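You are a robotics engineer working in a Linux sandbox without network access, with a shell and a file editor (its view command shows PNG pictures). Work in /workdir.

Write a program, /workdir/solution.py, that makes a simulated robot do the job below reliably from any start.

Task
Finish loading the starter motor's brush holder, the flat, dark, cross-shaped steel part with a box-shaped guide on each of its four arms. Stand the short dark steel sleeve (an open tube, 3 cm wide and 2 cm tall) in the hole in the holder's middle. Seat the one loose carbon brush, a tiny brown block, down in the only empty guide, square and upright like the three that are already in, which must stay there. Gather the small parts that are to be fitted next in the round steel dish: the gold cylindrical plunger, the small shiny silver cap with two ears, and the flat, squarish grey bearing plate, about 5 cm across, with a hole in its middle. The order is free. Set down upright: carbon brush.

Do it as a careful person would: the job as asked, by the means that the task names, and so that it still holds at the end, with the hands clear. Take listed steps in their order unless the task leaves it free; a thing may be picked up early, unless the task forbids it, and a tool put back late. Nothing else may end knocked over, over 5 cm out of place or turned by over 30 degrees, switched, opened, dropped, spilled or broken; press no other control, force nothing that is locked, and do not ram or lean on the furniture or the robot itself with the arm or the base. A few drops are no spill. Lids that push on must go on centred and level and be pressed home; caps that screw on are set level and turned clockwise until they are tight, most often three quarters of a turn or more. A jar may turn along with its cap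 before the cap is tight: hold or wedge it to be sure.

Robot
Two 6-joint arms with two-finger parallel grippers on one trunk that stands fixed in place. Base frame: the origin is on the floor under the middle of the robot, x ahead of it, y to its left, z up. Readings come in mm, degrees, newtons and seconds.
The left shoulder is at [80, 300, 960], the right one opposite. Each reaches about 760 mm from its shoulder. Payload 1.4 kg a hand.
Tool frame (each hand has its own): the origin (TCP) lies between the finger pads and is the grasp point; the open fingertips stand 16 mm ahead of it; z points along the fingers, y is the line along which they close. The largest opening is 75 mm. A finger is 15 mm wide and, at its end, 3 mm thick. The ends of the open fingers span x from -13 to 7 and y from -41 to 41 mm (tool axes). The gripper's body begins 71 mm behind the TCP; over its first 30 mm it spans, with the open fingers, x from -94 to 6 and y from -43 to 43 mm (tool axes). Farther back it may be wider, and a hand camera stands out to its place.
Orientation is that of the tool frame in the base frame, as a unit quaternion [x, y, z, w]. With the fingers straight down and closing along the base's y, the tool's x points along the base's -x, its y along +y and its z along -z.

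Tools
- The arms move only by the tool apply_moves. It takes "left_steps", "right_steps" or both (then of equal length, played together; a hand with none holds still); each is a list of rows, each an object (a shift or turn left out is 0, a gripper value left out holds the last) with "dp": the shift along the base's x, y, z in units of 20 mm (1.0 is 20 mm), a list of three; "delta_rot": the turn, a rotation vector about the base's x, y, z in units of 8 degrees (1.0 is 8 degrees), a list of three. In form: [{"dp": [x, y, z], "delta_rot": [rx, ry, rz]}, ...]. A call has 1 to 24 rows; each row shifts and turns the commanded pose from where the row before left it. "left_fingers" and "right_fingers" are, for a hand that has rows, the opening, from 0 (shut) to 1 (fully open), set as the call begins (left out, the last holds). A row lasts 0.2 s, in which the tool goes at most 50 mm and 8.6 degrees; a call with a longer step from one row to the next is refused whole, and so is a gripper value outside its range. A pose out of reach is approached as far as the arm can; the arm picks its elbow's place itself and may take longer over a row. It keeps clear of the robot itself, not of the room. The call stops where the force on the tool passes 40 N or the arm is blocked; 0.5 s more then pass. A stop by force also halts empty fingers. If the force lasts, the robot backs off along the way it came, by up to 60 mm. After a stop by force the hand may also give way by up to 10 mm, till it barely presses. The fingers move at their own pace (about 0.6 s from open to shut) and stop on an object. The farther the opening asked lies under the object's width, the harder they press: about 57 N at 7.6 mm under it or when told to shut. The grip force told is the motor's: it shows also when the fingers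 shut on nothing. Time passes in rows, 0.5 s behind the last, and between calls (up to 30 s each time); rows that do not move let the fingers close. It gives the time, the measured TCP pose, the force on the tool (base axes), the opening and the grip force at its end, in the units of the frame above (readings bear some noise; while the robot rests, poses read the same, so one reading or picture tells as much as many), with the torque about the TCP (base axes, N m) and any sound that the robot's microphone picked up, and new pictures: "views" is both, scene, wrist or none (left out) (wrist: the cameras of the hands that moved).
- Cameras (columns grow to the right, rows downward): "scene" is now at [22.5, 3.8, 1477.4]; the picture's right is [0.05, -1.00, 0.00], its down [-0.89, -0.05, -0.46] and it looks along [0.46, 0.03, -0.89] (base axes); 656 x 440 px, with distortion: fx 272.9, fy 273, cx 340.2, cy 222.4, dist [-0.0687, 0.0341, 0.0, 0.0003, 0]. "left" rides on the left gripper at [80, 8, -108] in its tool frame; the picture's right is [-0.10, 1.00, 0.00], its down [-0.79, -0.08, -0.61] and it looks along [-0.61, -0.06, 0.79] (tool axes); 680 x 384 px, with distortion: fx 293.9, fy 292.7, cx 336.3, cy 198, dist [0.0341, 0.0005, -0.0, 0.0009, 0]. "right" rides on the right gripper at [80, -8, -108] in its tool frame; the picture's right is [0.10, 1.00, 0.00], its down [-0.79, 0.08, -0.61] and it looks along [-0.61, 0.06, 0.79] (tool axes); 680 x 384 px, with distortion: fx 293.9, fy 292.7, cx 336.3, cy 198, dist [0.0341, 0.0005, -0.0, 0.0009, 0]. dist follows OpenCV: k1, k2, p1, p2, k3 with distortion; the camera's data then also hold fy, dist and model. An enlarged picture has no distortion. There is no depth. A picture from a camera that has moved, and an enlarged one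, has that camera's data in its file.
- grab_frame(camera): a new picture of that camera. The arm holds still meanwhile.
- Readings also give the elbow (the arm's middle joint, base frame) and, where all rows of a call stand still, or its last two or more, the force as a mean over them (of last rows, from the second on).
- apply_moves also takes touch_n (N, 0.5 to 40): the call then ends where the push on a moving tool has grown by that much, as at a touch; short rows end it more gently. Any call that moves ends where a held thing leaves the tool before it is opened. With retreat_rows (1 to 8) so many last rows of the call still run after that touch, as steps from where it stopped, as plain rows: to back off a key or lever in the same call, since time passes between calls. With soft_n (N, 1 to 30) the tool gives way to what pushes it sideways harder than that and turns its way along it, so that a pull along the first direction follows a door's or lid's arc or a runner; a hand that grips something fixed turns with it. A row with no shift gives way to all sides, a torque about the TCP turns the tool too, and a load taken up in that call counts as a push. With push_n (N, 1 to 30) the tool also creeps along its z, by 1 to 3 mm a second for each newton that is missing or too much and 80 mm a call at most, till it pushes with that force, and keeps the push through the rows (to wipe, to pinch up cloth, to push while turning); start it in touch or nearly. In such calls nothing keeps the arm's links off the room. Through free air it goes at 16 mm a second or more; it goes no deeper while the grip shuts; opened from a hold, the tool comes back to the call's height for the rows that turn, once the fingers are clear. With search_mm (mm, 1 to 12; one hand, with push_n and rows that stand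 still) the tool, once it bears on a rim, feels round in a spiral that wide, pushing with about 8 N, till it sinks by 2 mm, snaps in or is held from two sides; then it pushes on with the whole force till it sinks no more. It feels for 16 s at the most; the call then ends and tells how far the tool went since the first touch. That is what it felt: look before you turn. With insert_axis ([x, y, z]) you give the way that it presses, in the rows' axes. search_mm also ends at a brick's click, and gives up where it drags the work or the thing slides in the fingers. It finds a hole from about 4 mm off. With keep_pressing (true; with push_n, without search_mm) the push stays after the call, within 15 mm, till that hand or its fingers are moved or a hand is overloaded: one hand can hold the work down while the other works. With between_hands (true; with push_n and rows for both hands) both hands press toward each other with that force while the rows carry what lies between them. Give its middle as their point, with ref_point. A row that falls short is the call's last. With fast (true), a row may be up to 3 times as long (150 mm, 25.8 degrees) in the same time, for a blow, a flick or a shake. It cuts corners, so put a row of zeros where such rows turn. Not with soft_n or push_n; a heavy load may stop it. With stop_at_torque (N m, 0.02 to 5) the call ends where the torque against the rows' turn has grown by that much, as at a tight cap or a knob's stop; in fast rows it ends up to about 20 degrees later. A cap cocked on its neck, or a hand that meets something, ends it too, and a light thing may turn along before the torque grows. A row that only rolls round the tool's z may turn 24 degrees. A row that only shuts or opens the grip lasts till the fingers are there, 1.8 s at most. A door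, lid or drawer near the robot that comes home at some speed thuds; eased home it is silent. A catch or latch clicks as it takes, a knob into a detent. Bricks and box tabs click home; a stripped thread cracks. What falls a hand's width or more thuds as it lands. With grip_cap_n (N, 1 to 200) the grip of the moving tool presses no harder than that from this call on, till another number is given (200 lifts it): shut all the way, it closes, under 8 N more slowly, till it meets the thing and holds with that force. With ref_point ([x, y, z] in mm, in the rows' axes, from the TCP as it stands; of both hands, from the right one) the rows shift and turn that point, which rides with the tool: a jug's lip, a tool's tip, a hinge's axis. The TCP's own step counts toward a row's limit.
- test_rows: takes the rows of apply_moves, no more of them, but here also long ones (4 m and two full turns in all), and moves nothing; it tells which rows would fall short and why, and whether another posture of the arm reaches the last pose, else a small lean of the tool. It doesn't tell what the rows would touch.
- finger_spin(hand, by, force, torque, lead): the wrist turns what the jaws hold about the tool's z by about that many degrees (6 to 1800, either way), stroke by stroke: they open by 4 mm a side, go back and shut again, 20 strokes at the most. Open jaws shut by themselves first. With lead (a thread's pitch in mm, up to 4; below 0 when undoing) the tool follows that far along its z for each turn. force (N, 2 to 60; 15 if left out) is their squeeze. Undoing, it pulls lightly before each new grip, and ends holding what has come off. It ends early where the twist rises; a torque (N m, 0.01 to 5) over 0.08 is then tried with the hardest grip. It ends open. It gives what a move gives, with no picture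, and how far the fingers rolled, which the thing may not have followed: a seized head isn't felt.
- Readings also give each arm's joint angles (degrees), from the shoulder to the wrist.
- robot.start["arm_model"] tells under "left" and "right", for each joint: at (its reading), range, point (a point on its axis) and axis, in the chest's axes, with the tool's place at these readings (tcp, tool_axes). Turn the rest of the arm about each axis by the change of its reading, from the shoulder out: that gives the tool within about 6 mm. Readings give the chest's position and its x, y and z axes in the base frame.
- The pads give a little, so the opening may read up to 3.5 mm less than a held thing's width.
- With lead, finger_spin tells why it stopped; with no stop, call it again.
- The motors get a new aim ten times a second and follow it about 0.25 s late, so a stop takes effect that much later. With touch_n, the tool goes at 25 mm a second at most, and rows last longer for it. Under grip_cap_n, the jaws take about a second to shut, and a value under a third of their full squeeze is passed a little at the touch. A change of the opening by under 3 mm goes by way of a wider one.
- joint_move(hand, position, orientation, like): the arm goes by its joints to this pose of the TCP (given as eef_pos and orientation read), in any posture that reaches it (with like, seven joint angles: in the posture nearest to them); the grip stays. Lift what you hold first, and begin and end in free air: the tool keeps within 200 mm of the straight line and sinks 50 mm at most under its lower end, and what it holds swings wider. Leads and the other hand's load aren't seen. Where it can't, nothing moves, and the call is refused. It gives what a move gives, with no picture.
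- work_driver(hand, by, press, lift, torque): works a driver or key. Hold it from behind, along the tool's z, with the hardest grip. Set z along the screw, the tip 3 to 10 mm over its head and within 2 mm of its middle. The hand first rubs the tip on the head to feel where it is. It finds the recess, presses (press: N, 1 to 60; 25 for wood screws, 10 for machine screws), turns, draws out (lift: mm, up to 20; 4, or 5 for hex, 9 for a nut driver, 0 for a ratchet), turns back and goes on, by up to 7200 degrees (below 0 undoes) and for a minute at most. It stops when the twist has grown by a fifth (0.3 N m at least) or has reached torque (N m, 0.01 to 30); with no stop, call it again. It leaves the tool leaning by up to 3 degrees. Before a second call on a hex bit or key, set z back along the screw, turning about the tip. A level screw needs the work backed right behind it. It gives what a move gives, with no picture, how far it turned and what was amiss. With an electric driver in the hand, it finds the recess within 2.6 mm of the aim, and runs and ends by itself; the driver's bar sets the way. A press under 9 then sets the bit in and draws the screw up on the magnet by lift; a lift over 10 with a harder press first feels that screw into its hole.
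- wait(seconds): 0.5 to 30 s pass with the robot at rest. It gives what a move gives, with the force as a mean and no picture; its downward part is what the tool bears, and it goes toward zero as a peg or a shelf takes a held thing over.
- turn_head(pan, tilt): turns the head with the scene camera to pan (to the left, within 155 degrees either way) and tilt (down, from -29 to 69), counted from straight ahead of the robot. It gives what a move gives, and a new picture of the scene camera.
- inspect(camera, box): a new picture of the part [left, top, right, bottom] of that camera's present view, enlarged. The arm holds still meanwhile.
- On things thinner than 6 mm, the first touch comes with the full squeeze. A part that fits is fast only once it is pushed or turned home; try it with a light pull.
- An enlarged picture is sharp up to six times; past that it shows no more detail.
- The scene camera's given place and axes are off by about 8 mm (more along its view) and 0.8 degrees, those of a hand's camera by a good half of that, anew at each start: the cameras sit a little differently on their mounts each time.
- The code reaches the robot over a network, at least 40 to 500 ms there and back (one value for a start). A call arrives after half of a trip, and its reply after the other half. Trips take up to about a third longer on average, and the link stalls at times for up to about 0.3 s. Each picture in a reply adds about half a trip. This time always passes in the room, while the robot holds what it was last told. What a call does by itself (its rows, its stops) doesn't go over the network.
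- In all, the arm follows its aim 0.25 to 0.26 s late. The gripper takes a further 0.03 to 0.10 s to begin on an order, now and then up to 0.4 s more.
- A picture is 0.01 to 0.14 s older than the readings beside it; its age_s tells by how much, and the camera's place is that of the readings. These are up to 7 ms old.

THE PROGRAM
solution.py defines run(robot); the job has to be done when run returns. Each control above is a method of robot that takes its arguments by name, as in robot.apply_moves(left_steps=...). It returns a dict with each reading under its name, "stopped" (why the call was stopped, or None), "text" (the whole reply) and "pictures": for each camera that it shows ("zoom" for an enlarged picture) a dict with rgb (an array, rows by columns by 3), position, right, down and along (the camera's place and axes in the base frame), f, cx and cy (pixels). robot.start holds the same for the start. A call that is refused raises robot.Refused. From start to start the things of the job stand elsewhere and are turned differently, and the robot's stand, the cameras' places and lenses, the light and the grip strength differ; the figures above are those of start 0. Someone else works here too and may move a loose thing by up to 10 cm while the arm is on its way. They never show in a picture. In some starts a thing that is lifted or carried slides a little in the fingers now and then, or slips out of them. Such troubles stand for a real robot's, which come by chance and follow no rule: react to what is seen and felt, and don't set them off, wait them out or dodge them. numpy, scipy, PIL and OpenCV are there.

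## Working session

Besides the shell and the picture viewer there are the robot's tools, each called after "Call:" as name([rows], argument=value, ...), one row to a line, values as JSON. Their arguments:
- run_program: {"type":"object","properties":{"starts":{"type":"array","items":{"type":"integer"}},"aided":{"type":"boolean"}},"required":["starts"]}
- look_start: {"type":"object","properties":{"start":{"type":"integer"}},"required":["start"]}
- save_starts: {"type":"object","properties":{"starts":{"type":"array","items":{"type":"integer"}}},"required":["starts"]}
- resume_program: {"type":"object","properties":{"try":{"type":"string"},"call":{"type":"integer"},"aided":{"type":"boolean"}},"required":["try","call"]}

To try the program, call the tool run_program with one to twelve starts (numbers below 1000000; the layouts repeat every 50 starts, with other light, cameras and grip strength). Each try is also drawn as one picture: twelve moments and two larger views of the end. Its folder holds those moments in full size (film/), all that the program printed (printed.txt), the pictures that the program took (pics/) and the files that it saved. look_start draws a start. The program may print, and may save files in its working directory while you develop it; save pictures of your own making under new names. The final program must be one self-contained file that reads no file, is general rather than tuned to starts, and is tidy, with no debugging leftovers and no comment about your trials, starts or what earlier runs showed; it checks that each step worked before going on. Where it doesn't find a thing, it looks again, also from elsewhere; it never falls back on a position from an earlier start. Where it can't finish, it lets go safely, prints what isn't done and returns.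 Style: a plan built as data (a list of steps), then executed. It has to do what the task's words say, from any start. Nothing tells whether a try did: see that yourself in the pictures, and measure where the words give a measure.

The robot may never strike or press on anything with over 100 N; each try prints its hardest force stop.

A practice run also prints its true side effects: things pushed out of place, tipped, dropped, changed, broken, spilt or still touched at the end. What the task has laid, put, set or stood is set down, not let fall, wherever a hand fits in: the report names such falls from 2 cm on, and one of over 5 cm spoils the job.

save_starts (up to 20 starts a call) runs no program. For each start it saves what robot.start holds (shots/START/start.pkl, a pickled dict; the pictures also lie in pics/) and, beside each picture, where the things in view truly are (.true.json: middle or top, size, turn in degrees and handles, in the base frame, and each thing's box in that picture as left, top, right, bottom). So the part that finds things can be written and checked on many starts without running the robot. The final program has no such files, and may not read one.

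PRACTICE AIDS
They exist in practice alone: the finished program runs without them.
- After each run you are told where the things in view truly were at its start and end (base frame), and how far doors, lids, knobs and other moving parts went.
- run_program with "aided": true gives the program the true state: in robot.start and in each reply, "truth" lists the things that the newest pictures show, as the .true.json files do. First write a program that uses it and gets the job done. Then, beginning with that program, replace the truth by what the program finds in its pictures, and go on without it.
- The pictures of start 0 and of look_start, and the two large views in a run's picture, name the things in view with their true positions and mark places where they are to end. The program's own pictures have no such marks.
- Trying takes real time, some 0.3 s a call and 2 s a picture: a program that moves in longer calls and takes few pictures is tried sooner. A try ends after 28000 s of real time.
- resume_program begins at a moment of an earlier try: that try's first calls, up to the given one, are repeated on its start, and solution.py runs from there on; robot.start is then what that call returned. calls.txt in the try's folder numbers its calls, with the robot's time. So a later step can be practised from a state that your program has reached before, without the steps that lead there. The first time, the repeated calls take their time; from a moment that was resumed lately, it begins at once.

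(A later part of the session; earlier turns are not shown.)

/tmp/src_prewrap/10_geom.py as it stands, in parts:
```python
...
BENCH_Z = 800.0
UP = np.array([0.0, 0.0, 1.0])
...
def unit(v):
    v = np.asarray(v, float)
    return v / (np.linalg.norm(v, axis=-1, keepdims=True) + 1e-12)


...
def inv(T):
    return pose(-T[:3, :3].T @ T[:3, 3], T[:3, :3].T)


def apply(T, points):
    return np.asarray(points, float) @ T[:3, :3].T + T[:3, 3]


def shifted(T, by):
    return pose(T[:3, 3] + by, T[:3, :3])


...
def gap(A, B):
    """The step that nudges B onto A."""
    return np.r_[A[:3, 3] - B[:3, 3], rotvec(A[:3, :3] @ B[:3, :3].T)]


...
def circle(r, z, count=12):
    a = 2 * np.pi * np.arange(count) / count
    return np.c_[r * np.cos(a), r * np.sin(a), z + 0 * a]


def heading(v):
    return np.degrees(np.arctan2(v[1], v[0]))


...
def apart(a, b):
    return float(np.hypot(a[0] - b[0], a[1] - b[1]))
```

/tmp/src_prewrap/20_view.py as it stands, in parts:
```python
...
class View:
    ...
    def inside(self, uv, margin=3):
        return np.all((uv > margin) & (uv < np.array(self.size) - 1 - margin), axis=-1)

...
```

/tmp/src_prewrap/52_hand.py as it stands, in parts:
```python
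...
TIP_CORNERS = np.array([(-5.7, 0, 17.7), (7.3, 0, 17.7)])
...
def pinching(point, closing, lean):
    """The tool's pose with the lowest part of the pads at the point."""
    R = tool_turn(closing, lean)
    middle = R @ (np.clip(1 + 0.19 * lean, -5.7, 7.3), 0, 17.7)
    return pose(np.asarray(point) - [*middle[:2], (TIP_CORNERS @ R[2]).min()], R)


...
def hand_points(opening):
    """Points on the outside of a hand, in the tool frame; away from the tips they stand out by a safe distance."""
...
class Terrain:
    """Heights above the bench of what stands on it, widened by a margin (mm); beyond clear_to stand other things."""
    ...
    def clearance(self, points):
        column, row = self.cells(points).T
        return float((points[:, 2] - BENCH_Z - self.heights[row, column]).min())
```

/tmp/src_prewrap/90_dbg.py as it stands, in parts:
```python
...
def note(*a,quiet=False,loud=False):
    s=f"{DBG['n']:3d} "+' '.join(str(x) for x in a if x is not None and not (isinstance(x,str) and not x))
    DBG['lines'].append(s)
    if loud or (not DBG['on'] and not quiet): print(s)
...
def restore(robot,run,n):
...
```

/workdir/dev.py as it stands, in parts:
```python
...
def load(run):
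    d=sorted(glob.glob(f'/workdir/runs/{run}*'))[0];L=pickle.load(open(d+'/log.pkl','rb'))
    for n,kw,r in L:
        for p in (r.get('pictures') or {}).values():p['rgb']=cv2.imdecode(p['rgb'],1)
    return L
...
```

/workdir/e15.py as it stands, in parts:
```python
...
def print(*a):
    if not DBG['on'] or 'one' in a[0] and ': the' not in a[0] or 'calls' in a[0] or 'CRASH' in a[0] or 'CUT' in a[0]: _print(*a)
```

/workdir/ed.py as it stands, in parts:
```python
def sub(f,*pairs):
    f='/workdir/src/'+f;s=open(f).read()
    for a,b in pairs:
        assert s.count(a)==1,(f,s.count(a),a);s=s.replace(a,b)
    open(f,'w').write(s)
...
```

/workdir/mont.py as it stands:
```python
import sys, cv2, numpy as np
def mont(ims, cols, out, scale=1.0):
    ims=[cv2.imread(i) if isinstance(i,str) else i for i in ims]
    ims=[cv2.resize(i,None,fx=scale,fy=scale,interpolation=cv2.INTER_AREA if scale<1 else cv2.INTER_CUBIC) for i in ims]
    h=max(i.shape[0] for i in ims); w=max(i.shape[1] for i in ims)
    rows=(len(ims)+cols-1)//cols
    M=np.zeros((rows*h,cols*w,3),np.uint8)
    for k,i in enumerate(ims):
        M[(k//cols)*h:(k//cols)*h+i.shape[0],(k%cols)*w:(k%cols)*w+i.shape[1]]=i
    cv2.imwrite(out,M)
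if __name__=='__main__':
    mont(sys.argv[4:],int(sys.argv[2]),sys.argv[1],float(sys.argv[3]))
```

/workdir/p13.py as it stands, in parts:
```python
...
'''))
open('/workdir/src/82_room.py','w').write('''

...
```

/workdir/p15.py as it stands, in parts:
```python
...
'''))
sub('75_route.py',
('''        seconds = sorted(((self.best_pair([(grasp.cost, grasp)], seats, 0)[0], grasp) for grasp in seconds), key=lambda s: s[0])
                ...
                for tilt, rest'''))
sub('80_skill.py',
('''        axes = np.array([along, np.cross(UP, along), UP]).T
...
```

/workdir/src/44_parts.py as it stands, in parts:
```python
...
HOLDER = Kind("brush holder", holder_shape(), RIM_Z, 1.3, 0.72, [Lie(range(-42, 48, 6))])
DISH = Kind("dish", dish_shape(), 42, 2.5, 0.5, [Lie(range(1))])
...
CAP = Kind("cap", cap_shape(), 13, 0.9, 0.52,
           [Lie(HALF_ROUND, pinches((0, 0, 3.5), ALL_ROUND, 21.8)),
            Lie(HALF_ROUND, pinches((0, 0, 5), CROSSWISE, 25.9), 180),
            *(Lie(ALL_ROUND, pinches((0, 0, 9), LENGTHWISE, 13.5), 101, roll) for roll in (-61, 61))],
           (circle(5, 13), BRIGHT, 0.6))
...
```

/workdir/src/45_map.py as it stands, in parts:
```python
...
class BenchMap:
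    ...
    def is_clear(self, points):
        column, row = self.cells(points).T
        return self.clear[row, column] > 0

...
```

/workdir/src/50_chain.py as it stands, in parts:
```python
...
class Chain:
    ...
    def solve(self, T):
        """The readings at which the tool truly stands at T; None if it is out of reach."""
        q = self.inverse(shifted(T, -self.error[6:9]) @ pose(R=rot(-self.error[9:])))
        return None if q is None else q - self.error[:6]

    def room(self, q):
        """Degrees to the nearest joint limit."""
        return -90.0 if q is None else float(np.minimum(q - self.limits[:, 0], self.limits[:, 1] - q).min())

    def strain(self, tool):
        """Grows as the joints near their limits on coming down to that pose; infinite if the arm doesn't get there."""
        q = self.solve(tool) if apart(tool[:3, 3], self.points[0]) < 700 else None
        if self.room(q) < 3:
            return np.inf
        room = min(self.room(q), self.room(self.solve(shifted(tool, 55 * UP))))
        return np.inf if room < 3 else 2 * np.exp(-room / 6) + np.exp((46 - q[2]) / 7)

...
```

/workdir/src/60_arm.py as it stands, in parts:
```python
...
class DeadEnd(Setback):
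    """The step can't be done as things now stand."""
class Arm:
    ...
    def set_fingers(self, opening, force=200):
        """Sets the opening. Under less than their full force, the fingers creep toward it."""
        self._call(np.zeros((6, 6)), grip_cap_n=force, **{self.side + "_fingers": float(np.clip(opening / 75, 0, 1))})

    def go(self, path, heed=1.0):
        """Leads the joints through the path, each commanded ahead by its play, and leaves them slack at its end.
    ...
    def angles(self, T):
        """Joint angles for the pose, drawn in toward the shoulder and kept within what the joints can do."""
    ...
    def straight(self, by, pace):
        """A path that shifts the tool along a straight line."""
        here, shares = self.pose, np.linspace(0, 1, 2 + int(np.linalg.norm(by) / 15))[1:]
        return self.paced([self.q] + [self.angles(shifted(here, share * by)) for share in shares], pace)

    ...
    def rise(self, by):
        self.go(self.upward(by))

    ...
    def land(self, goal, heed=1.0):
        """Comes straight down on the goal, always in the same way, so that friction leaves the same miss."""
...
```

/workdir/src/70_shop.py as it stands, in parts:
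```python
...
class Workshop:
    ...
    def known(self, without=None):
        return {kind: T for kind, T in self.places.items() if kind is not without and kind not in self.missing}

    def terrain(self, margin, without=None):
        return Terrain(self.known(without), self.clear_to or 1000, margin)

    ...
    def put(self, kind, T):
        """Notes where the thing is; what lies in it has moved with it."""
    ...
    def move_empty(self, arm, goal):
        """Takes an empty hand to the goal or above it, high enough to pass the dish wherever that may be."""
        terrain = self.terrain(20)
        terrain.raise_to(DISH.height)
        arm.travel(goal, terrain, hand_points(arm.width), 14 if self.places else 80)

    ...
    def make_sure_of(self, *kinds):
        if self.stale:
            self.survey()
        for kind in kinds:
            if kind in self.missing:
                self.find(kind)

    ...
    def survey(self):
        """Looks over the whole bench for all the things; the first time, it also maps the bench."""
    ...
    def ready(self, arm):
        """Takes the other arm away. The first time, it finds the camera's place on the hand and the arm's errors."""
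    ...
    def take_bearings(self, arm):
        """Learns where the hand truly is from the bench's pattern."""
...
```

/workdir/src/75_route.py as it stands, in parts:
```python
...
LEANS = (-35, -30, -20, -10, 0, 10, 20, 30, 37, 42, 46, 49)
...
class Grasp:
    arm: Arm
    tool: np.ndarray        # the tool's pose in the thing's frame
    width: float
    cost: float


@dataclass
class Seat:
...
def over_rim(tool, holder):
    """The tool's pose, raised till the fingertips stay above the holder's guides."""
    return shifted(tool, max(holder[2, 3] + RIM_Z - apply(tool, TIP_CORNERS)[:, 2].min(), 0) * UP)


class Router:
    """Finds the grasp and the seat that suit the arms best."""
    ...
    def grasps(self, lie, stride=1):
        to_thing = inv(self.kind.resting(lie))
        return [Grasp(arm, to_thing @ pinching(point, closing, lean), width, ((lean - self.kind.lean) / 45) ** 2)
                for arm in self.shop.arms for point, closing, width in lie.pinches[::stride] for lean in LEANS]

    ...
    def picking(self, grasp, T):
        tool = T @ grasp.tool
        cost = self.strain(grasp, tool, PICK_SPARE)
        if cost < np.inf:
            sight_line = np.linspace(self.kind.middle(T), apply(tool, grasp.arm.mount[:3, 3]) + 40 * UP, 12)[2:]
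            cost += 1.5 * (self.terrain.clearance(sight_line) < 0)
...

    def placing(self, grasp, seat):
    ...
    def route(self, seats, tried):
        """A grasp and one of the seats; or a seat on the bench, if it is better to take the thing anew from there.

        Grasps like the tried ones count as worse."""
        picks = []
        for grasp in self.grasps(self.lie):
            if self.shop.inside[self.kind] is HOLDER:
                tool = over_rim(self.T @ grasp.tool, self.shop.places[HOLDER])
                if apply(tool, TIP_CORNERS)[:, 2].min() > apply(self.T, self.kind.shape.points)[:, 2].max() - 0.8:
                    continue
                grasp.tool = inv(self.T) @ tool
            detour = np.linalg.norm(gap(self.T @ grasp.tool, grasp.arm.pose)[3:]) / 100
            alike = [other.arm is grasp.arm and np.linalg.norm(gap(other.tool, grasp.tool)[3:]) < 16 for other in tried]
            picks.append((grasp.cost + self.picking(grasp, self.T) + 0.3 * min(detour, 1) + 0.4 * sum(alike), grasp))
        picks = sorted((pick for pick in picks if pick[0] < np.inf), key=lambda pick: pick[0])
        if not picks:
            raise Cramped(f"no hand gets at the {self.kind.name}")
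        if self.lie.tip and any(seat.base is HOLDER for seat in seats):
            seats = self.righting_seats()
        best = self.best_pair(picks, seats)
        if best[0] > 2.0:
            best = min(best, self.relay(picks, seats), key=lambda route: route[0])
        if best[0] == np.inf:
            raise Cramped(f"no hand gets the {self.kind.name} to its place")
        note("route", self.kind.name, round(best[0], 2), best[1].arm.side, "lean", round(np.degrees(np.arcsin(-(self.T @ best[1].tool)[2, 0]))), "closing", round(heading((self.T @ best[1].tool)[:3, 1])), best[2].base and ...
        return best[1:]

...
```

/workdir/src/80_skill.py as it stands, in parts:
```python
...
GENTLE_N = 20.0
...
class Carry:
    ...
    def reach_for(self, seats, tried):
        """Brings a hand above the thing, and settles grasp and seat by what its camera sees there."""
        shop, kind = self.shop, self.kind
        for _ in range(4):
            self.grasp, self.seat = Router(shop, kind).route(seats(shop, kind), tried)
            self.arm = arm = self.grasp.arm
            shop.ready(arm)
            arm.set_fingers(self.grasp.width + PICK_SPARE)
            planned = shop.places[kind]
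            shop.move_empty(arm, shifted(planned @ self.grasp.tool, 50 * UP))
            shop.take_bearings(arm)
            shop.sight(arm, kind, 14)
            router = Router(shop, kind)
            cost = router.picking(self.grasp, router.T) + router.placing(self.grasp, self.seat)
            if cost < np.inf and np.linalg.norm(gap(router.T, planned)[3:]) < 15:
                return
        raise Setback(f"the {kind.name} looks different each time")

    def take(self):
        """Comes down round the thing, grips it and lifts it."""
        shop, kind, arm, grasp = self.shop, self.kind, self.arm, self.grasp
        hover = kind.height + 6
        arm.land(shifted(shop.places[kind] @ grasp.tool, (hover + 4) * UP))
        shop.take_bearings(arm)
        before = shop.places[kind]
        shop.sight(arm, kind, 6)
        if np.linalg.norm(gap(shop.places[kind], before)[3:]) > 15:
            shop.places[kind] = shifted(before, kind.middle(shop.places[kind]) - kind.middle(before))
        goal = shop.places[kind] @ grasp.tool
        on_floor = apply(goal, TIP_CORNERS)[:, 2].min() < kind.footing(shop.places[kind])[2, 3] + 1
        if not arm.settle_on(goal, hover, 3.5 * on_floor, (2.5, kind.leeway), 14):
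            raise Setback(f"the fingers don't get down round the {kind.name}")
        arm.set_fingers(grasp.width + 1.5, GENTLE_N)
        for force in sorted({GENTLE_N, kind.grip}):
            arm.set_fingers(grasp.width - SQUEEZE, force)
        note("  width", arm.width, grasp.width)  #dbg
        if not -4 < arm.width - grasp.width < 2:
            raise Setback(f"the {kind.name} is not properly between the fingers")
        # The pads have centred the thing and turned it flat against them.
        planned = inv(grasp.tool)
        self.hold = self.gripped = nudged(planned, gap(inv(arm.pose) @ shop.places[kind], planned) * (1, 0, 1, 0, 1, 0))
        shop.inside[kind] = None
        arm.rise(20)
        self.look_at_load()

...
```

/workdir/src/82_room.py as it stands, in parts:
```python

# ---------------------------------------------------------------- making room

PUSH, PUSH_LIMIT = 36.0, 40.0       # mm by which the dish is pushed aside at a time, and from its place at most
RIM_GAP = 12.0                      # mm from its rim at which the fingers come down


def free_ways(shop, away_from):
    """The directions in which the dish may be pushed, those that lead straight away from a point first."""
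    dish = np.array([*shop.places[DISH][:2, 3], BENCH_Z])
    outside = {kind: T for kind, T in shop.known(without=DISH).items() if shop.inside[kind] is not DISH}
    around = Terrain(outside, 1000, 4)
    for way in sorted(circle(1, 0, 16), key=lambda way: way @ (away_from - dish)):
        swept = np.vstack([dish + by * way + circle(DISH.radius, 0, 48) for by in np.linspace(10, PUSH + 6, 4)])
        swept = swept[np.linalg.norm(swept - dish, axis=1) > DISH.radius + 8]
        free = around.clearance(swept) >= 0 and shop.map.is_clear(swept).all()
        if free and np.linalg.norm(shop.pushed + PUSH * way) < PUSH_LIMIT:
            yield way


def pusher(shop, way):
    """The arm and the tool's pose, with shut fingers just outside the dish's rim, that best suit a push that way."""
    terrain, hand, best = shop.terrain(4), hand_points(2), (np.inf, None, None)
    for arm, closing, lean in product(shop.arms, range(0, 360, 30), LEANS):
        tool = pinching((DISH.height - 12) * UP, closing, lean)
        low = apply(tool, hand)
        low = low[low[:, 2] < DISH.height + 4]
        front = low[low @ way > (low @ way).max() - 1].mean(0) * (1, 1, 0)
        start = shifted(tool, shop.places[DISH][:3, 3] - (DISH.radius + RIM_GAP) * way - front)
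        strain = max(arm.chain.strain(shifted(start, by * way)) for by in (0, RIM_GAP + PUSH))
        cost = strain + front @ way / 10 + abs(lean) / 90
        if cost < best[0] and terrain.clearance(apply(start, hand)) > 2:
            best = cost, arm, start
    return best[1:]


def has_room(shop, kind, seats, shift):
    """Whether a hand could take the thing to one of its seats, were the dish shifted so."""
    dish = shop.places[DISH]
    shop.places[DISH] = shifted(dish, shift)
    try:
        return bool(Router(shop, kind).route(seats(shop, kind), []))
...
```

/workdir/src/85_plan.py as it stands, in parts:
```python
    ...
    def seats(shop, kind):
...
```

```bash
cd /workdir && cat src/50_chain.py | sed -n 1,96p; cat t62.py | head -40
```

```text
# ---------------------------------------------------------------- an arm's geometry

class Chain:
    """An arm's six joints, and an estimate of how its true pose differs from the motors' readings."""
    JOINTS = [0, 1, 3, 4, 5, 6]
    LEAST_ELBOW = 18.0      # an arm near its full stretch follows its commands badly
    FIRST_DOUBT = np.diag(np.array([1, 1, 1, 2.5, 2, 3.5, 12, 10, 4, 0.6, 0.6, 0.6]) ** 2)

    def __init__(self, start, side):
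        model = start["arm_model"][side]
        chest = pose(start["chest position"], np.array(start["chest axes"]).T)
        self.at, self.limits, points, axes = (np.array(model[key], float)[self.JOINTS]
                                              for key in ("at", "range", "point", "axis"))
        self.limits[2, 0] = self.LEAST_ELBOW
        self.points, self.axes = apply(chest, points), unit(axes @ chest[:3, :3].T)
        self.tool = chest @ pose(model["tcp"], Rotation.from_matrix(np.array(model["tool_axes"]).T).as_matrix())
        square = np.r_[0, self.at[1:4], 90, 0]
        self.at, (self.tool, self.points, self.axes) = square, self.posed(square)
        self.wrist = self.points[5] + self.axes[5] * ((self.points[4] - self.points[5]) @ self.axes[5])
        self.wrist_frame = Rotation.from_matrix(self.axes[3:].T * (1, 1, -1)).as_matrix()
        # The errors: six joint offsets, a shift of the base and a turn of the hand about the TCP.
        self.error = np.zeros(12)
        self.doubt, self.last_fixed = self.FIRST_DOUBT, None

    def posed(self, q):
        """The tool's pose, and each joint's point and axis, at the joint angles q."""
        T, points, axes = np.eye(4), np.zeros((6, 3)), np.zeros((6, 3))
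        for k in range(6):
            points[k], axes[k] = apply(T, self.points[k]), T[:3, :3] @ self.axes[k]
            R = rot(self.axes[k] * (q[k] - self.at[k]))
            T = T @ pose(self.points[k] - R @ self.points[k], R)
        return T @ self.tool, points, axes

    def forward(self, q):
        return self.posed(q)[0]

    def inverse(self, T):
        """Joint angles for the pose, whatever their limits; None if it is out of reach."""
        move = T @ inv(self.tool)
        out = apply(move, self.wrist) - self.points[0]
        turn = heading(out) - heading(self.wrist - self.points[0])
        M = self.wrist_frame.T @ rot((0, 0, -turn)) @ move[:3, :3] @ self.wrist_frame
        pitch, swing, roll = np.arctan2(-M[1, 2], M[2, 2]), np.arcsin(M[0, 2]), np.arctan2(M[0, 1], M[0, 0])
        shoulder, elbow, fore, wrist = (np.vstack([self.points[1:4], self.wrist]) - self.points[0]) @ (1j, 0, 1)
        target = rot((0, 0, -turn)) @ out @ (1j, 0, 1)
        upper, lower, span = elbow - shoulder, fore - elbow, target - shoulder - (wrist - fore) * np.exp(1j * pitch)
        cosine = (abs(span) ** 2 - abs(upper) ** 2 - abs(lower) ** 2) / (2 * abs(upper * lower))
        if abs(cosine) > 1:
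            return None
        bend = np.arccos(cosine) - np.angle(lower / upper)
        lift = np.angle(span / (upper + lower * np.exp(1j * bend)))
        others = np.degrees([lift, bend, pitch - lift - bend, swing, roll])
        return self.at + np.r_[turn * np.sign(self.axes[0, 2]), others]

    def true_pose(self, q):
        return shifted(self.forward(q + self.error[:6]), self.error[6:9]) @ pose(R=rot(self.error[9:]))

    def solve(self, T):
        """The readings at which the tool truly stands at T; None if it is out of reach."""
        q = self.inverse(shifted(T, -self.error[6:9]) @ pose(R=rot(-self.error[9:])))
        return None if q is None else q - self.error[:6]

    def room(self, q):
        """Degrees to the nearest joint limit."""
        return -90.0 if q is None else float(np.minimum(q - self.limits[:, 0], self.limits[:, 1] - q).min())

    def strain(self, tool):
        """Grows as the joints near their limits on coming down to that pose; infinite if the arm doesn't get there."""
        q = self.solve(tool) if apart(tool[:3, 3], self.points[0]) < 700 else None
        if self.room(q) < 3:
            return np.inf
        room = min(self.room(q), self.room(self.solve(shifted(tool, 55 * UP))))
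        return np.inf if room < 3 else 2 * np.exp(-room / 6) + np.exp((46 - q[2]) / 7)

    def spread(self, q):
        """The true pose's nudge per unit of each error, and the errors' covariance on coming to q."""
        T, points, axes = self.posed(q + self.error[:6])
        rates = np.vstack([np.radians(np.cross(axes, T[:3, 3] - points)).T, axes.T])
        moved = 0.0 if self.last_fixed is None else np.linalg.norm((q - self.last_fixed)[:5]) / 30
        drift = np.r_[np.full(6, 0.1), np.full(3, 0.4), np.full(3, 0.06)] ** 2 * (0.3 + moved)
        return np.c_[rates, np.eye(6, 3), np.vstack([np.zeros((3, 3)), T[:3, :3]])], self.doubt + np.diag(drift)

    def covariance(self, q, more_doubt):
        rates, doubt = self.spread(q)
        return rates @ (doubt + more_doubt) @ rates.T

    def learn(self, q, T, information):
        """Takes in that the tool truly stood at T, with that inverse covariance, at the readings q."""
        before = self.error.copy()
        for _ in range(3):
            rates, doubt = self.spread(q)
            gain = doubt @ rates.T @ np.linalg.solve(information @ rates @ doubt @ rates.T + np.eye(6), information)
            self.error = before + gain @ (gap(T, self.true_pose(q)) + rates @ (self.error - before))
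        self.doubt, self.last_fixed = doubt - gain @ rates @ doubt, q
# offline: someone moves cap/plate/brush/dish by 50-100 mm -> can all steps be routed
from fake import *
import dev,sys,collections
from multiprocessing import Pool
Arm.PLAY=Arm.PLAY*0
Workshop.take_bearings=lambda *a:None;Workshop.sight=lambda *a:True;Workshop.survey=lambda s:None
dev.note=lambda *a,**k:None
def one(seed):
    rng=np.random.default_rng(seed);n=int(rng.integers(30));S=pickle.load(open(f'shots/{n}/start.pkl','rb'));tr=truth(n)
    if any(TRUE_NAME[k] not in tr for k in KINDS):return None
    R=Fake(S);shop=Workshop(R);shop.map=type("M",(),dict(is_clear=lambda s,p:p[:,0]<lim+25))();shop.park()
    for a in shop.arms:a.mount_score=1
    for k in KINDS:x=tr[TRUE_NAME[k]];T=on_bench(*x['centre'][:2],x.get('yaw',0));shop.put(k,shop.oriented(k,None,T) if k is DISH else T)
    k=[CAP,CAP,PLATE,BRUSH,BRUSH,DISH][int(rng.integers(6))];T0=shop.places[k];lim=shop.clear_to
    ter=Terrain(shop.known(without=k),1000,8)
    for _ in range(1000):
        T=shifted(T0,rot((0,0,rng.uniform(0,360)))@(rng.uniform(50,100),0,0))
        if 310<T[0,3]<680 and apply(T,k.bulk)[:,0].max()<lim and ter.clearance(apply(T,k.bulk))>=0 and (k is not DISH or all(apart(T[:3,3],P[:3,3])>75 for o,P in shop.known(without=k).items())):break
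    else:return None
    shop.put(k,T);shop.stale=False;res='free'
    for step in PLAN:
        s=step.kind
        if k is not DISH and s is not k:
            seat=min(step.seats(shop,s),key=lambda s:s.cost);shop.put(s,seat.place(shop.places));continue
        for _ in range(4):
            try:
                try:g,seat=Router(shop,s).route(step.seats(shop,s),[])
                except Cramped as e:
                    why=e;make_room(shop,s,step.base,step.seats);res='pushed';continue
            except Setback:return k.name,'FAIL',f'{seed} L{n} {why} thing {shop.places[s][:2,3].round()} yaw {heading(shop.places[s][:3,0]):.0f} dish {shop.places[DISH][:2,3].round()} holder {shop.places[HOLDER][:2,3]}'
            shop.put(s,seat.place(shop.places))
            if seat.base:break
        else:return k.name,'FAIL',f'{seed} endless'
        if s is k:break
    return k.name,res,''
if __name__=='__main__':
    with Pool(2) as p:res=[r for r in p.map(one,range(int(sys.argv[1]),int(sys.argv[2])) if len(sys.argv)==3 else map(int,sys.argv[1:]),1) if r]
    for k,v in sorted(collections.Counter(r[:2] for r in res).items()):print(k,v)
    for r in res:
        if r[2]:print(r[0],r[2])
```

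```bash
cd /workdir && cat > t68.py <<'E'
from dev import *
import dev,sys
dev.note=lambda *a,**k:None
class R0:
    Refused=Exception
    def __init__(s,run):
        s.start=load(run)[0][2]
run,n=sys.argv[1],int(sys.argv[2])
shop=restore(R0(run),run,n)
T0=shop.places[CAP];print(T0[:3,3],shop.places[DISH][:3,3],shop.clear_to)
for a in shop.arms: print(a.side,a.chain.error,a.chain.limits.T)
r=Router(shop,CAP);arm=shop.arms[0]
for lean in (42,46,49,51,53,55):
  for closing in (45,53,60,68,75,83,90):
    tool=pinching((*T0[:2,3],803.5),closing,lean);q=arm.chain.solve(tool);q2=arm.chain.solve(shifted(tool,55*UP))
    if q is None: continue
    print(lean,closing,'q',np.round(q),'room %.1f %.1f'%(arm.chain.room(q),arm.chain.room(q2)),'strain %.1f'%arm.chain.strain(tool),'clear %.1f'%r.terrain.clearance(apply(tool,hand_points(21.8+14))))
E
python t68.py 033_start81 44
```

```text
[ 693.42   26.88  800.00] [ 626.05  144.07  800.19] 731.3724742423149
left [ 0.91 -0.25  0.35  0.27  1.16 -0.36  9.79 -3.17  1.58  0.49 -0.55  0.26] [[-148.00  -88.00   18.00  -88.00    2.00 -118.00]
 [ 173.00  118.00  175.00   88.00  178.00  118.00]]
right [ 0.00  0.00  0.00  0.00  0.00  0.00  0.00  0.00  0.00  0.00  0.00  0.00] [[-148.00  -88.00   18.00  -88.00    2.00 -118.00]
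 [ 173.00  118.00  175.00   88.00  178.00  118.00]]
46 60 q [22.00 81.00 19.00 35.00 84.00 -5.00] room 0.8 -90.0 strain inf clear -19.1
46 68 q [ 23.00  80.00  21.00  33.00  91.00   2.00] room 3.4 -90.0 strain inf clear -19.1
49 45 q [ 19.00  78.00  25.00  30.00  71.00 -17.00] room 7.2 -90.0 strain inf clear -25.5
49 53 q [ 20.00  74.00  35.00  23.00  78.00 -10.00] room 17.2 1.4 strain inf clear -26.5
49 60 q [21.00 72.00 39.00 21.00 84.00 -4.00] room 20.7 9.6 strain 3.3 clear -26.5
49 68 q [ 23.00  72.00  39.00  20.00  91.00   2.00] room 21.4 10.9 strain 2.9 clear -26.5
49 75 q [ 24.00  73.00  37.00  22.00  97.00   7.00] room 19.5 7.3 strain 4.0 clear -2.4
49 83 q [  26.00   76.00   31.00   26.00  104.00   14.00] room 13.3 -90.0 strain inf clear -2.4
51 45 q [ 19.00  74.00  36.00  22.00  70.00 -16.00] room 18.0 5.0 strain 5.0 clear -31.4
51 53 q [ 20.00  71.00  43.00  17.00  77.00 -10.00] room 24.8 16.5 strain 1.7 clear -31.5
51 60 q [21.00 69.00 46.00 15.00 83.00 -4.00] room 27.6 20.3 strain 1.1 clear -31.5
51 68 q [ 23.00  69.00  46.00  14.00  91.00   2.00] room 28.2 21.1 strain 1.0 clear -31.5
51 75 q [ 24.00  70.00  45.00  15.00  97.00   7.00] room 26.6 19.0 strain 1.3 clear -4.2
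51 83 q [  26.00   72.00   40.00   19.00  104.00   13.00] room 21.9 12.3 strain 2.7 clear -4.2
51 90 q [  27.00   76.00   32.00   25.00  110.00   19.00] room 13.6 -90.0 strain inf clear -4.2
53 45 q [ 18.00  71.00  43.00  16.00  69.00 -16.00] room 24.9 17.3 strain 1.7 clear -37.3
53 53 q [20.00 68.00 49.00 11.00 77.00 -9.00] room 30.6 24.5 strain 0.7 clear -37.3
53 60 q [21.00 67.00 51.00  9.00 83.00 -4.00] room 33.1 27.5 strain 0.5 clear -37.3
53 68 q [ 23.00  67.00  52.00   9.00  91.00   2.00] room 33.6 28.2 strain 0.5 clear -36.5
53 75 q [ 24.00  68.00  50.00  10.00  97.00   7.00] room 32.2 26.5 strain 0.6 clear -6.1
53 83 q [  26.00   69.00   46.00   13.00  105.00   13.00] room 28.2 21.5 strain 1.0 clear -6.1
53 90 q [  27.00   72.00   40.00   19.00  111.00   19.00] room 21.6 12.6 strain 2.7 clear -6.1
55 45 q [ 18.00  69.00  48.00  11.00  68.00 -15.00] room 30.4 24.7 strain 0.7 clear -43.2
55 53 q [20.00 67.00 53.00  6.00 76.00 -9.00] room 35.5 30.7 strain 0.4 clear -43.2
55 60 q [21.00 66.00 56.00  4.00 83.00 -4.00] room 37.8 33.3 strain 0.3 clear -43.2
55 68 q [ 23.00  65.00  56.00   4.00  91.00   2.00] room 38.3 33.9 strain 0.2 clear -41.5
55 75 q [ 24.00  66.00  55.00   5.00  98.00   7.00] room 37.0 32.4 strain 0.3 clear -8.0
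55 83 q [  26.00   68.00   51.00    8.00  105.00   13.00] room 33.3 28.2 strain 0.5 clear -8.0
55 90 q [  27.00   70.00   46.00   13.00  112.00   18.00] room 27.6 21.3 strain 1.1 clear -8.0
```

```bash
cd /workdir && cat > t69.py <<'E'
import pickle,sys,numpy as np
np.set_printoptions(precision=1,suppress=True,linewidth=200)
run,side,name=sys.argv[1:4]
log=pickle.load(open(f'runs/{run}/log.pkl','rb'))
a,b=map(int,sys.argv[4:6])
for i in range(a,b+1):
    n,kw,r=log[i]
    if side+'_eef_pos' not in r or n!='apply_moves': continue
    t=[t for t in r.get('truth') or [] if name in t['name']]
    print(i,np.array(r[side+'_eef_pos']),'F',np.array(r[side+'_contact_force']),'j3',r[side+'_joint angles'][3],[np.array(x['centre']) for x in t])
E
python t69.py 033_start81 left dish 61 72; cat t59.py | head -50; cat fake.py | head -60
```

```text
# offline: things close to the dish / holder -> does a route exist, does pushing the dish help
from fake import *
import dev,sys,collections
from multiprocessing import Pool
Arm.PLAY=Arm.PLAY*0
Workshop.take_bearings=lambda *a:None;Workshop.sight=lambda *a:True;Workshop.survey=lambda s:None
dev.note=lambda *a,**k:None
def one(seed):
    rng=np.random.default_rng(seed);n=int(rng.integers(30));S=pickle.load(open(f'shots/{n}/start.pkl','rb'));tr=truth(n)
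    if any(TRUE_NAME[k] not in tr for k in KINDS):return None
    R=Fake(S);shop=Workshop(R);shop.map=type("M",(),dict(is_clear=lambda s,p:p[:,0]<shop.clear_to+25))();shop.park()
    for a in shop.arms:a.mount_score=1
    for k in KINDS:x=tr[TRUE_NAME[k]];T=on_bench(*x['centre'][:2],x.get('yaw',0));shop.put(k,shop.oriented(k,None,T) if k is DISH else T)
    i=int(rng.integers(5));step=PLAN[i];k=step.kind
    for s in PLAN[:min(i,3)]:
        seat=min(s.seats(shop,s.kind),key=lambda s:s.cost);shop.put(s.kind,seat.place(shop.places))
    B={'d':DISH,'h':HOLDER}[sys.argv[1]];r=66 if B is DISH else 37
    for _ in range(1000):
        a=rng.uniform(0,360);T=on_bench(*apply(shop.places[B]@spin(a),(rng.uniform(r,r+70),0,0))[:2],rng.uniform(0,360))
        g=np.linalg.norm(apply(T,k.bulk)[:,:2]-shop.places[B][:2,3],axis=1).min()-r
        if 3<g<30 and T[0,3]<660 and Terrain({o:P for o,P in shop.known(without=k).items() if o is not B},1000,6).clearance(apply(T,k.bulk))>=0:break
    shop.put(k,T);shop.stale=False;t=time.time()
    try:Router(shop,k).route(step.seats(shop,k),[]);return k.name,'free',''
    except Cramped as e:
        try:
            make_room(shop,k,step.base,step.seats);Router(shop,k).route(step.seats(shop,k),[]);return k.name,'pushed',''
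        except Setback as e2:return k.name,'FAIL',f'{seed} {e} gap {g:.0f} thing {T[:2,3].round()} yaw {heading(T[:3,0]):.0f} base {shop.places[B][:2,3]} {time.time()-t:.0f}s'
if __name__=='__main__':
    with Pool(os.cpu_count()) as p:res=[r for r in p.map(one,range(int(sys.argv[2])) if len(sys.argv)==3 else map(int,sys.argv[2:])) if r]
    for k,v in sorted(collections.Counter(r[:2] for r in res).items()):print(k,v)
    for r in res:
        if r[2]:print(r[0],r[2])
# offline dry run: ideal arm, true places, no pictures -> tests planner and motion code
from dev import *
import json,sys
class Fake:
    class Refused(Exception):pass
    def __init__(s,S):
        s.start=S;s.T={h:pose(S[h+'_eef_pos'],Rotation.from_quat(S[h+'_orientation']).as_matrix()) for h in('left','right')};s.w={h:75 for h in s.T};s.rows=0;s.calls=0;s.held=0
        s.C={h:Chain(S,h) for h in s.T};s.min3=99
    def apply_moves(s,**kw):
        h='left' if 'left_steps' in kw else 'right';assert 1<=len(kw[h+'_steps'])<=24;s.calls+=1
        for r in kw[h+'_steps']:
            st=np.r_[np.array(r['dp'])*20,np.array(r['delta_rot'])*8];assert np.linalg.norm(st[:3])<=50 and np.linalg.norm(st[3:])<=8.6
            s.T[h]=nudged(s.T[h],st);s.rows+=1;q=s.C[h].inverse(s.T[h]);s.min3=min(s.min3,q[2])
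        if h+'_fingers' in kw:s.w[h]=max(kw[h+'_fingers']*75,s.held)
        return {h+'_eef_pos':s.T[h][:3,3],h+'_orientation':Rotation.from_matrix(s.T[h][:3,:3]).as_quat(),h+'_gripper_width':s.w[h],h+'_joint angles':np.insert(q,2,0),'stopped':None}
def truth(n):
    tr={}
    for f in glob.glob(f'shots/{n}/pics/*.true.json'):
        J=json.load(open(f));J=J if isinstance(J,list) else J.get('things',J)
        for x in J:tr[x['name']]=x
    return tr
if __name__=='__main__':
  Arm.PLAY=Arm.PLAY*0
  Workshop.take_bearings=lambda *a:None;Workshop.sight=lambda *a:True;Carry.look_at_load=lambda s:None
  Carry.insert=lambda s:s.arm.land(s.goal(-3))
  lines=[]
  import dev
  dev.note=lambda *a,**k:lines.append(a) if a[0]=='route' else None
  for n in map(int,sys.argv[1:]):
    S=pickle.load(open(f'shots/{n}/start.pkl','rb'));tr=truth(n)
    if any(TRUE_NAME[k] not in tr for k in KINDS):print(n,'not all shown');continue
    R=Fake(S);shop=Workshop(R);shop.map=type("M",(),dict(is_clear=lambda s,p:np.ones(len(p),bool)))();shop.park();t=time.time();out=[]
    for a in shop.arms:a.mount_score=1
    for k in KINDS:x=tr[TRUE_NAME[k]];T=on_bench(*x['centre'][:2],x.get('yaw',0));shop.put(k,shop.oriented(k,None,T) if k is DISH else T)
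    for step in PLAN:
        for _ in range(3):
            c=Carry(shop,step.kind)
            try:
                c.reach_for(step.seats,[]);R.held=c.grasp.width;c.take();c.bring();c.set_down();R.held=0;c.let_go();a=lines[-1]
                out.append(f"{a[1].split()[-1][:5]}:{a[3][0]}{a[5]}/{a[2]:.1f}"+('' if c.seat.base else '>'))
                if c.seat.base:break
            except Setback as e:out.append('!'+str(e));break
    print(n,*out,f'| {R.calls}c j3>{R.min3:.0f} {time.time()-t:.0f}s',all(s.done(shop) for s in PLAN))Traceback (most recent call last):
  File "/workdir/t69.py", line 10, in <module>
    print(i,np.array(r[side+'_eef_pos']),'F',np.array(r[side+'_contact_force']),'j3',r[side+'_joint angles'][3],[np.array(x['centre']) for x in t])
                                                                                                                          ~^^^^^^^^^^
KeyError: 'centre'
```

```bash
cd /workdir && sed -i "s/np.array(x\['centre'\])/x.get('centre') or x.get('top')/" t69.py && python t69.py 033_start81 left dish 61 72 | cut -c1-150; python - <<'E'
import pickle
log=pickle.load(open('/workdir/runs/033_start81/log.pkl','rb'))
print([t for t in log[66][2]['truth'] if 'dish' in t['name']])
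E
```

```text
61 [241.1 485.  993.4] F [-0.8 -0.5 -0.9] j3 103.1 [[620.0, 150.0, 814.0], [620.0, 150.0, 821.0]]
62 [294.6 429.4 980.3] F [-3.7 -1.3 -0.7] j3 107.0 [[620.0, 150.0, 814.0], [620.0, 150.0, 821.0]]
63 [653.1  65.1 898.6] F [-3.5  1.4 -1.8] j3 46.1 [[620.0, 150.0, 814.0], [620.0, 150.0, 821.0]]
65 [650.2  65.6 847.9] F [ 3.4 -0.6  0.1] j3 55.9 [[620.0, 150.0, 814.0], [620.0, 150.0, 821.0]]
66 [636.6 105.3 856.4] F [ 0.5 -0.8 -0.1] j3 72.2 [[615.0, 159.0, 814.0], [615.0, 159.0, 821.0]]
67 [627.7 114.6 843. ] F [-6.4  1.1  0. ] j3 74.3 [[615.0, 159.0, 814.0], [615.0, 159.0, 821.0]]
68 [631.7 108.4 843.8] F [-6.2  1.9  0. ] j3 72.0 [[615.0, 159.0, 814.0], [615.0, 159.0, 821.0]]
69 [629.9 108.2 889.2] F [-3.3  1.6 -1.2] j3 67.3 [[615.0, 159.0, 814.0], [615.0, 159.0, 821.0]]
70 [609.8 129.3 898.2] F [11.7 -3.7  0.3] j3 74.4 [[615.0, 159.0, 814.0], [615.0, 159.0, 821.0]]
71 [ 242.8  486.9 1003.3] F [1.5 0.2 1.2] j3 101.0 [[615.0, 159.0, 814.0], [615.0, 159.0, 821.0]]
[{'name': 'dish', 'top': [615.0, 159.0, 814.0], 'size': [94.0, 94.0], 'yaw': -91.0}, {'name': 'steel parts dish', 'centre': [615.0, 159.0, 821.0], 'size': [150.0, 146.0, 42.0], 'yaw': -91.0, 'tilt': 0, 'foot_top_z': [800.0, 842.0]}]
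```

```bash
cd /workdir && cat > t70.py <<'E'
import glob,re,numpy as np,collections
S=collections.defaultdict(list)
for d in sorted(glob.glob('runs/0[23]*')):
    if int(d[5:8])<27: continue
    try: lines=[l for l in open(d+'/notes.txt').read().split('\n') if 'follow' not in l]
    except: continue
    for i,l in enumerate(lines):
        m=re.match(r' *(\d+) +sight (.*?) ([\d.]+) \[(.*?)\]',l)
        if not m: continue
        bad='SETBACK' in lines[i+1] and 'where it should' in lines[i+1]
        after=any('load' in x or 'off seat' in x for x in lines[max(i-8,0):i]) and m[2] not in('dish','brush holder')
        S[m[2],after].append(float(m[3]))
        if bad: print(d[5:],m[1],m[2],m[3],'after' if after else 'before',re.sub(' +',' ',l[l.index('['):])[:95])
for k,v in sorted(S.items()): print(k,len(v),np.percentile(v,[0,5,20,50]).round(2))
E
python t70.py
```

```text
027_start100 134 carbon brush 0.0 before [-4.05 -6.39 0.00 0.01 0.03 90.01] | true-est [ 103.38 23.03 -0.18 -106.24]
027_start104 132 carbon brush 0.32 after [-3.83 -0.46 -0.06 0.11 0.13 91.12] | true-est [ 2.26 -4.06 0.06 -90.48]
027_start107 58 cap 0.01 before [ 8.97 14.70 0.02 0.01 -0.00 -14.99] | true-est [16.73 45.70 -0.02 41.10]
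027_start108 110 cap 0.0 after [-533.66 14.72 -800.26 -0.10 -0.03 -33.35] | true-est [ 478.00 69.00 800.00 70.00]
027_start110 103 carbon brush 0.0 before [-13.90 6.11 0.00 0.01 0.01 89.96] | true-est [-51.49 24.43 0.00 -76.14]
028_start102 25 carbon brush 0.0 before [-1.16 -9.01 0.00 0.01 0.00 0.04] | true-est [ 33.81 -61.00 0.00 5.00]
028_start113 61 carbon brush 0.0 before [ -13.12 13.86 9.12 -30.20 -163.39 68.02] LIE3 | true-est [-45.94 3.26 -8.49 1.38]
028_start114 27 carbon brush 0.0 before [ 5.94 -4.86 -0.00 -0.01 -0.02 89.86] | true-est [ 2.08 70.85 0.23 -93.48]
029_start116 160 carbon brush 0.36 after [-1.59 2.61 0.18 -0.02 0.10 12.38] | true-est [ -8.85 -5.22 -0.31 -12.82]
029_start118 28 bearing plate 0.02 before [ 5.54 4.77 0.01 -0.12 -0.09 -48.85] | true-est [-14.59 57.75 1.05 49.40]
029_start119 46 dish 0.03 before [-13.19 -4.18 0.18 0.01 -0.01 0.00] | true-est [-57.76 25.50 -0.18 -71.45]
030_start126 57 cap 0.01 before [ 8.28 14.40 -0.00 0.02 -0.01 -60.24] | true-est [-48.60 -8.80 0.00 -85.83]
030_start127 152 carbon brush 0.0 before [-1.17 1.95 -0.00 -0.00 -0.00 0.02] | true-est [77.36 36.20 0.00 -1.88]
031_start54 27 bearing plate 0.02 before [-5.50 5.03 0.01 0.00 -0.00 88.30] | true-est [ 87.29 33.36 0.50 -91.17]
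031_start57 44 bearing plate 0.02 before [ 5.83 -5.34 0.01 0.03 -0.08 135.89] | true-est [ 69.63 -27.62 0.58 -134.33]
033_start80 44 bearing plate 0.3 after [ 3.09 2.32 0.40 0.09 -0.06 89.64] | true-est [ 9.05 -6.78 0.60 -89.22]
033_start80 61 bearing plate 0.18 before [ 8.67 0.05 0.14 -0.01 0.00 66.68] | true-est [ 93.59 178.80 13.86 132.20]
033_start81 144 carbon brush 0.0 before [ 1.56 1.47 -0.00 -0.00 -0.00 -0.00] | true-est [ 8.93 -46.68 -0.16 -4.51]
033_start85 85 cap 0.0 after [ -5.71 1.01 -0.01 -0.03 -0.04 -59.69] | true-est [ -4.41 -59.03 -0.52 -75.77]
('bearing plate', False) 114 [0.02 0.5  0.59 0.63]
('bearing plate', True) 43 [0.3  0.42 0.48 0.55]
('brush holder', False) 442 [0.63 0.72 0.77 0.8 ]
('cap', False) 95 [0.01 0.37 0.42 0.51]
('cap', True) 60 [0.   0.45 0.53 0.6 ]
('carbon brush', False) 168 [0.   0.43 0.64 0.73]
('carbon brush', True) 113 [0.32 0.63 0.72 0.78]
('dish', False) 125 [0.03 0.4  0.47 0.56]
('plunger', False) 82 [0.27 0.34 0.37 0.43]
('plunger', True) 47 [0.37 0.4  0.53 0.56]
('sleeve', False) 49 [0.46 0.5  0.56 0.63]
('sleeve', True) 93 [0.49 0.53 0.61 0.75]
```

```bash
cd /workdir && cat > p16.py <<'E'
from ed import *
sub('75_route.py',
("""    width: float
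    cost: float

""","""    width: float
    cost: float
    missed: bool = False    # whether the fingers have shut without getting hold of the thing

"""),
("""        Grasps like the tried ones count as worse.\"\"\"
        picks = []
        for grasp in self.grasps(self.lie):
            if self.shop.inside[self.kind] is HOLDER:
                tool = over_rim(self.T @ grasp.tool, self.shop.places[HOLDER])
                if apply(tool, TIP_CORNERS)[:, 2].min() > apply(self.T, self.kind.shape.points)[:, 2].max() - 0.8:
                    continue
                grasp.tool = inv(self.T) @ tool
            detour = np.linalg.norm(gap(self.T @ grasp.tool, grasp.arm.pose)[3:]) / 100
""","""        Grasps like the tried ones count as worse, and after some have missed, the fingers go a little deeper.\"\"\"
        picks, deeper = [], 0.6 * min(sum(other.missed for other in tried), 2)
        for grasp in self.grasps(self.lie):
            tool = shifted(self.T @ grasp.tool, -deeper * UP)
            if self.shop.inside[self.kind] is HOLDER:
                tool = over_rim(tool, self.shop.places[HOLDER])
                if apply(tool, TIP_CORNERS)[:, 2].min() > apply(self.T, self.kind.shape.points)[:, 2].max() - 0.8:
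                    continue
            grasp.tool = inv(self.T) @ tool
            detour = np.linalg.norm(gap(tool, grasp.arm.pose)[3:]) / 100
"""))
sub('80_skill.py',
("""            cost = router.picking(self.grasp, router.T) + router.placing(self.grasp, self.seat)
            if cost < np.inf and np.linalg.norm(gap(router.T, planned)[3:]) < 15:
                return
""","""            cost = router.picking(self.grasp, router.T) + router.placing(self.grasp, self.seat)
            surprise = gap(router.T, planned)
            if np.linalg.norm(surprise) < 4 or (cost < np.inf and np.linalg.norm(surprise[3:]) < 15):
                return
"""),
("""        arm.set_fingers(grasp.width + 1.5, GENTLE_N)
""","""        grasp.missed = True
        arm.set_fingers(grasp.width + 1.5, GENTLE_N)
"""),
("""        # The pads have centred the thing and turned it flat against them.
""","""        grasp.missed = False
        # The pads have centred the thing and turned it flat against them.
"""))
open('src/82_room.py','w').write('''

# ---------------------------------------------------------------- making room

PUSH, PUSH_LIMIT = 36.0, 40.0       # mm from its place to which the dish is pushed, and may be pushed at most
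RIM_GAP = 12.0                      # mm from its rim at which the fingers come down


def free_shifts(shop, away_from):
    """The shifts by which the dish may be pushed, those that lead straight away from a point first."""
    dish = np.array([*shop.places[DISH][:2, 3], BENCH_Z])
    outside = {kind: T for kind, T in shop.known(without=DISH).items() if shop.inside[kind] is not DISH}
    around = Terrain(outside, 1000, 4)
    for way in sorted(circle(1, 0, 16), key=lambda way: way @ (away_from - dish)):
        length = PUSH - max(shop.pushed @ way, 0)
        if length > 10 and way @ (dish - away_from) > 0 and np.linalg.norm(shop.pushed + length * way) < PUSH_LIMIT:
            swept = np.vstack([dish + by * way + circle(DISH.radius, 0, 48) for by in np.linspace(10, length + 6, 4)])
            swept = swept[np.linalg.norm(swept - dish, axis=1) > DISH.radius + 8]
            if around.clearance(swept) >= 0 and shop.map.is_clear(swept).all():
                yield length * way


def pusher(shop, shift):
    """The arm and the tool's pose, with shut fingers just outside the dish's rim, that best suit that push."""
    terrain, hand, way, best = shop.terrain(4), hand_points(2), unit(shift), (np.inf, None, None)
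    for arm, closing, lean in product(shop.arms, range(0, 360, 30), LEANS):
        tool = pinching((DISH.height - 19) * UP, closing, lean)
        low = apply(tool, hand)
        low = low[low[:, 2] < DISH.height + 4]
        front = low[low @ way > (low @ way).max() - 1].mean(0) * (1, 1, 0)
        start = shifted(tool, shop.places[DISH][:3, 3] - (DISH.radius + RIM_GAP) * way - front)
        strain = max(arm.chain.strain(T) for T in (start, shifted(start, RIM_GAP * way + shift)))
        cost = strain + front @ way / 10 + abs(lean) / 90
        if cost < best[0] and terrain.clearance(apply(start, hand)) > 2:
            best = cost, arm, start
    return best[1:]


def has_room(shop, kind, seats, shift):
    """Whether a hand could take the thing to one of its seats, were the dish shifted so."""
    dish = shop.places[DISH]
    shop.places[DISH] = shifted(dish, shift)
    try:
        return bool(Router(shop, kind).route(seats(shop, kind), []))
    except Cramped:
        return False
    finally:
        shop.places[DISH] = dish


def push_dish(shop, shift, arm, start):
    """Pushes the dish by the shift, and looks how far it has gone."""
    note("push", arm.side, shift, start[:3, 3], "lean", round(np.degrees(np.arcsin(-start[2, 0]))), "closing", round(heading(start[:3, 1])), "dish", shop.places[DISH][:3, 3], loud=True)  #dbg
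    shop.ready(arm)
    arm.set_fingers(2)
    shop.move_empty(arm, shifted(start, 50 * UP))
    shop.take_bearings(arm)
    arm.land(start)
    meant, way, led = shifted(shop.places[DISH], shift), unit(shift), 0.0
    shop.put(DISH, meant)
    shop.pushed = shop.pushed + shift
    for _ in range(4):      # the soft joints lag far behind under the dish's friction
        short = RIM_GAP + (shift - gap(arm.pose, start)[:3]) @ way
        if short > 4:
            stations = np.linspace(led, led + short, 2 + int(short / 4))[1:]
            path = [arm.angles(shifted(start, by * way)) for by in stations]
            arm.go(path + path[-1:] * 2, 0)
            led += short
    arm.go(arm.straight(-8 * way, 5), 0)
    arm.rise(50)
    shop.survey()
    shop.pushed = shop.pushed + gap(shop.places[DISH], meant)[:3]
    note("pushed", shop.pushed, loud=True)  #dbg


def make_room(shop, kind, base, seats):
    """Pushes the dish a little aside, if it stands in the way of the hands at the thing or at its base."""
    shop.make_sure_of(DISH)
    dish = shop.places[DISH][:3, 3]
    spots = [shop.places[other][:3, 3] for other in (kind, base) if DISH not in (other, shop.inside[other])]
    for spot in (spot for spot in spots if apart(spot, dish) < DISH.radius + 110):
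        for shift in free_shifts(shop, spot):
            arm, start = pusher(shop, shift)
            if arm is not None and has_room(shop, kind, seats, shift):
                return push_dish(shop, shift, arm, start)
    raise DeadEnd(f"no room can be made for the {kind.name}")
''')
E
python p16.py && head -c 200 keep/src_v1/82_room.py | cat -A | head -4; cat e16.py
```

```text
$
$
# ---------------------------------------------------------------- making room$
$
# forced push of the dish, in a random free direction, before a random step
import random
_carry_out=carry_out
def carry_out(shop,step):
    S=shop.robot.start;rnd=random.Random(int(abs(S['left_eef_pos'][0]*977+S['right_eef_pos'][1]*131)))
    if step is PLAN[rnd.choice((0,2,3,3))] and not shop.pushed.any():
        shop.make_sure_of(DISH);ways=list(free_ways(shop,0*UP));rnd.shuffle(ways)
        for way in ways:
            arm,start=pusher(shop,way)
            if arm is not None:
                a=DBG['truth']['steel parts dish']
                try:push_dish(shop,way,arm,start)
                except Setback as e:note('PUSH FAILED',e,loud=True)
                shop.survey();b=DBG['truth']['steel parts dish'];note('PUSHED',len(ways),np.array(b['centre'])-a['centre'],a['yaw'],b['yaw'],loud=True);break
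    _carry_out(shop,step)
```

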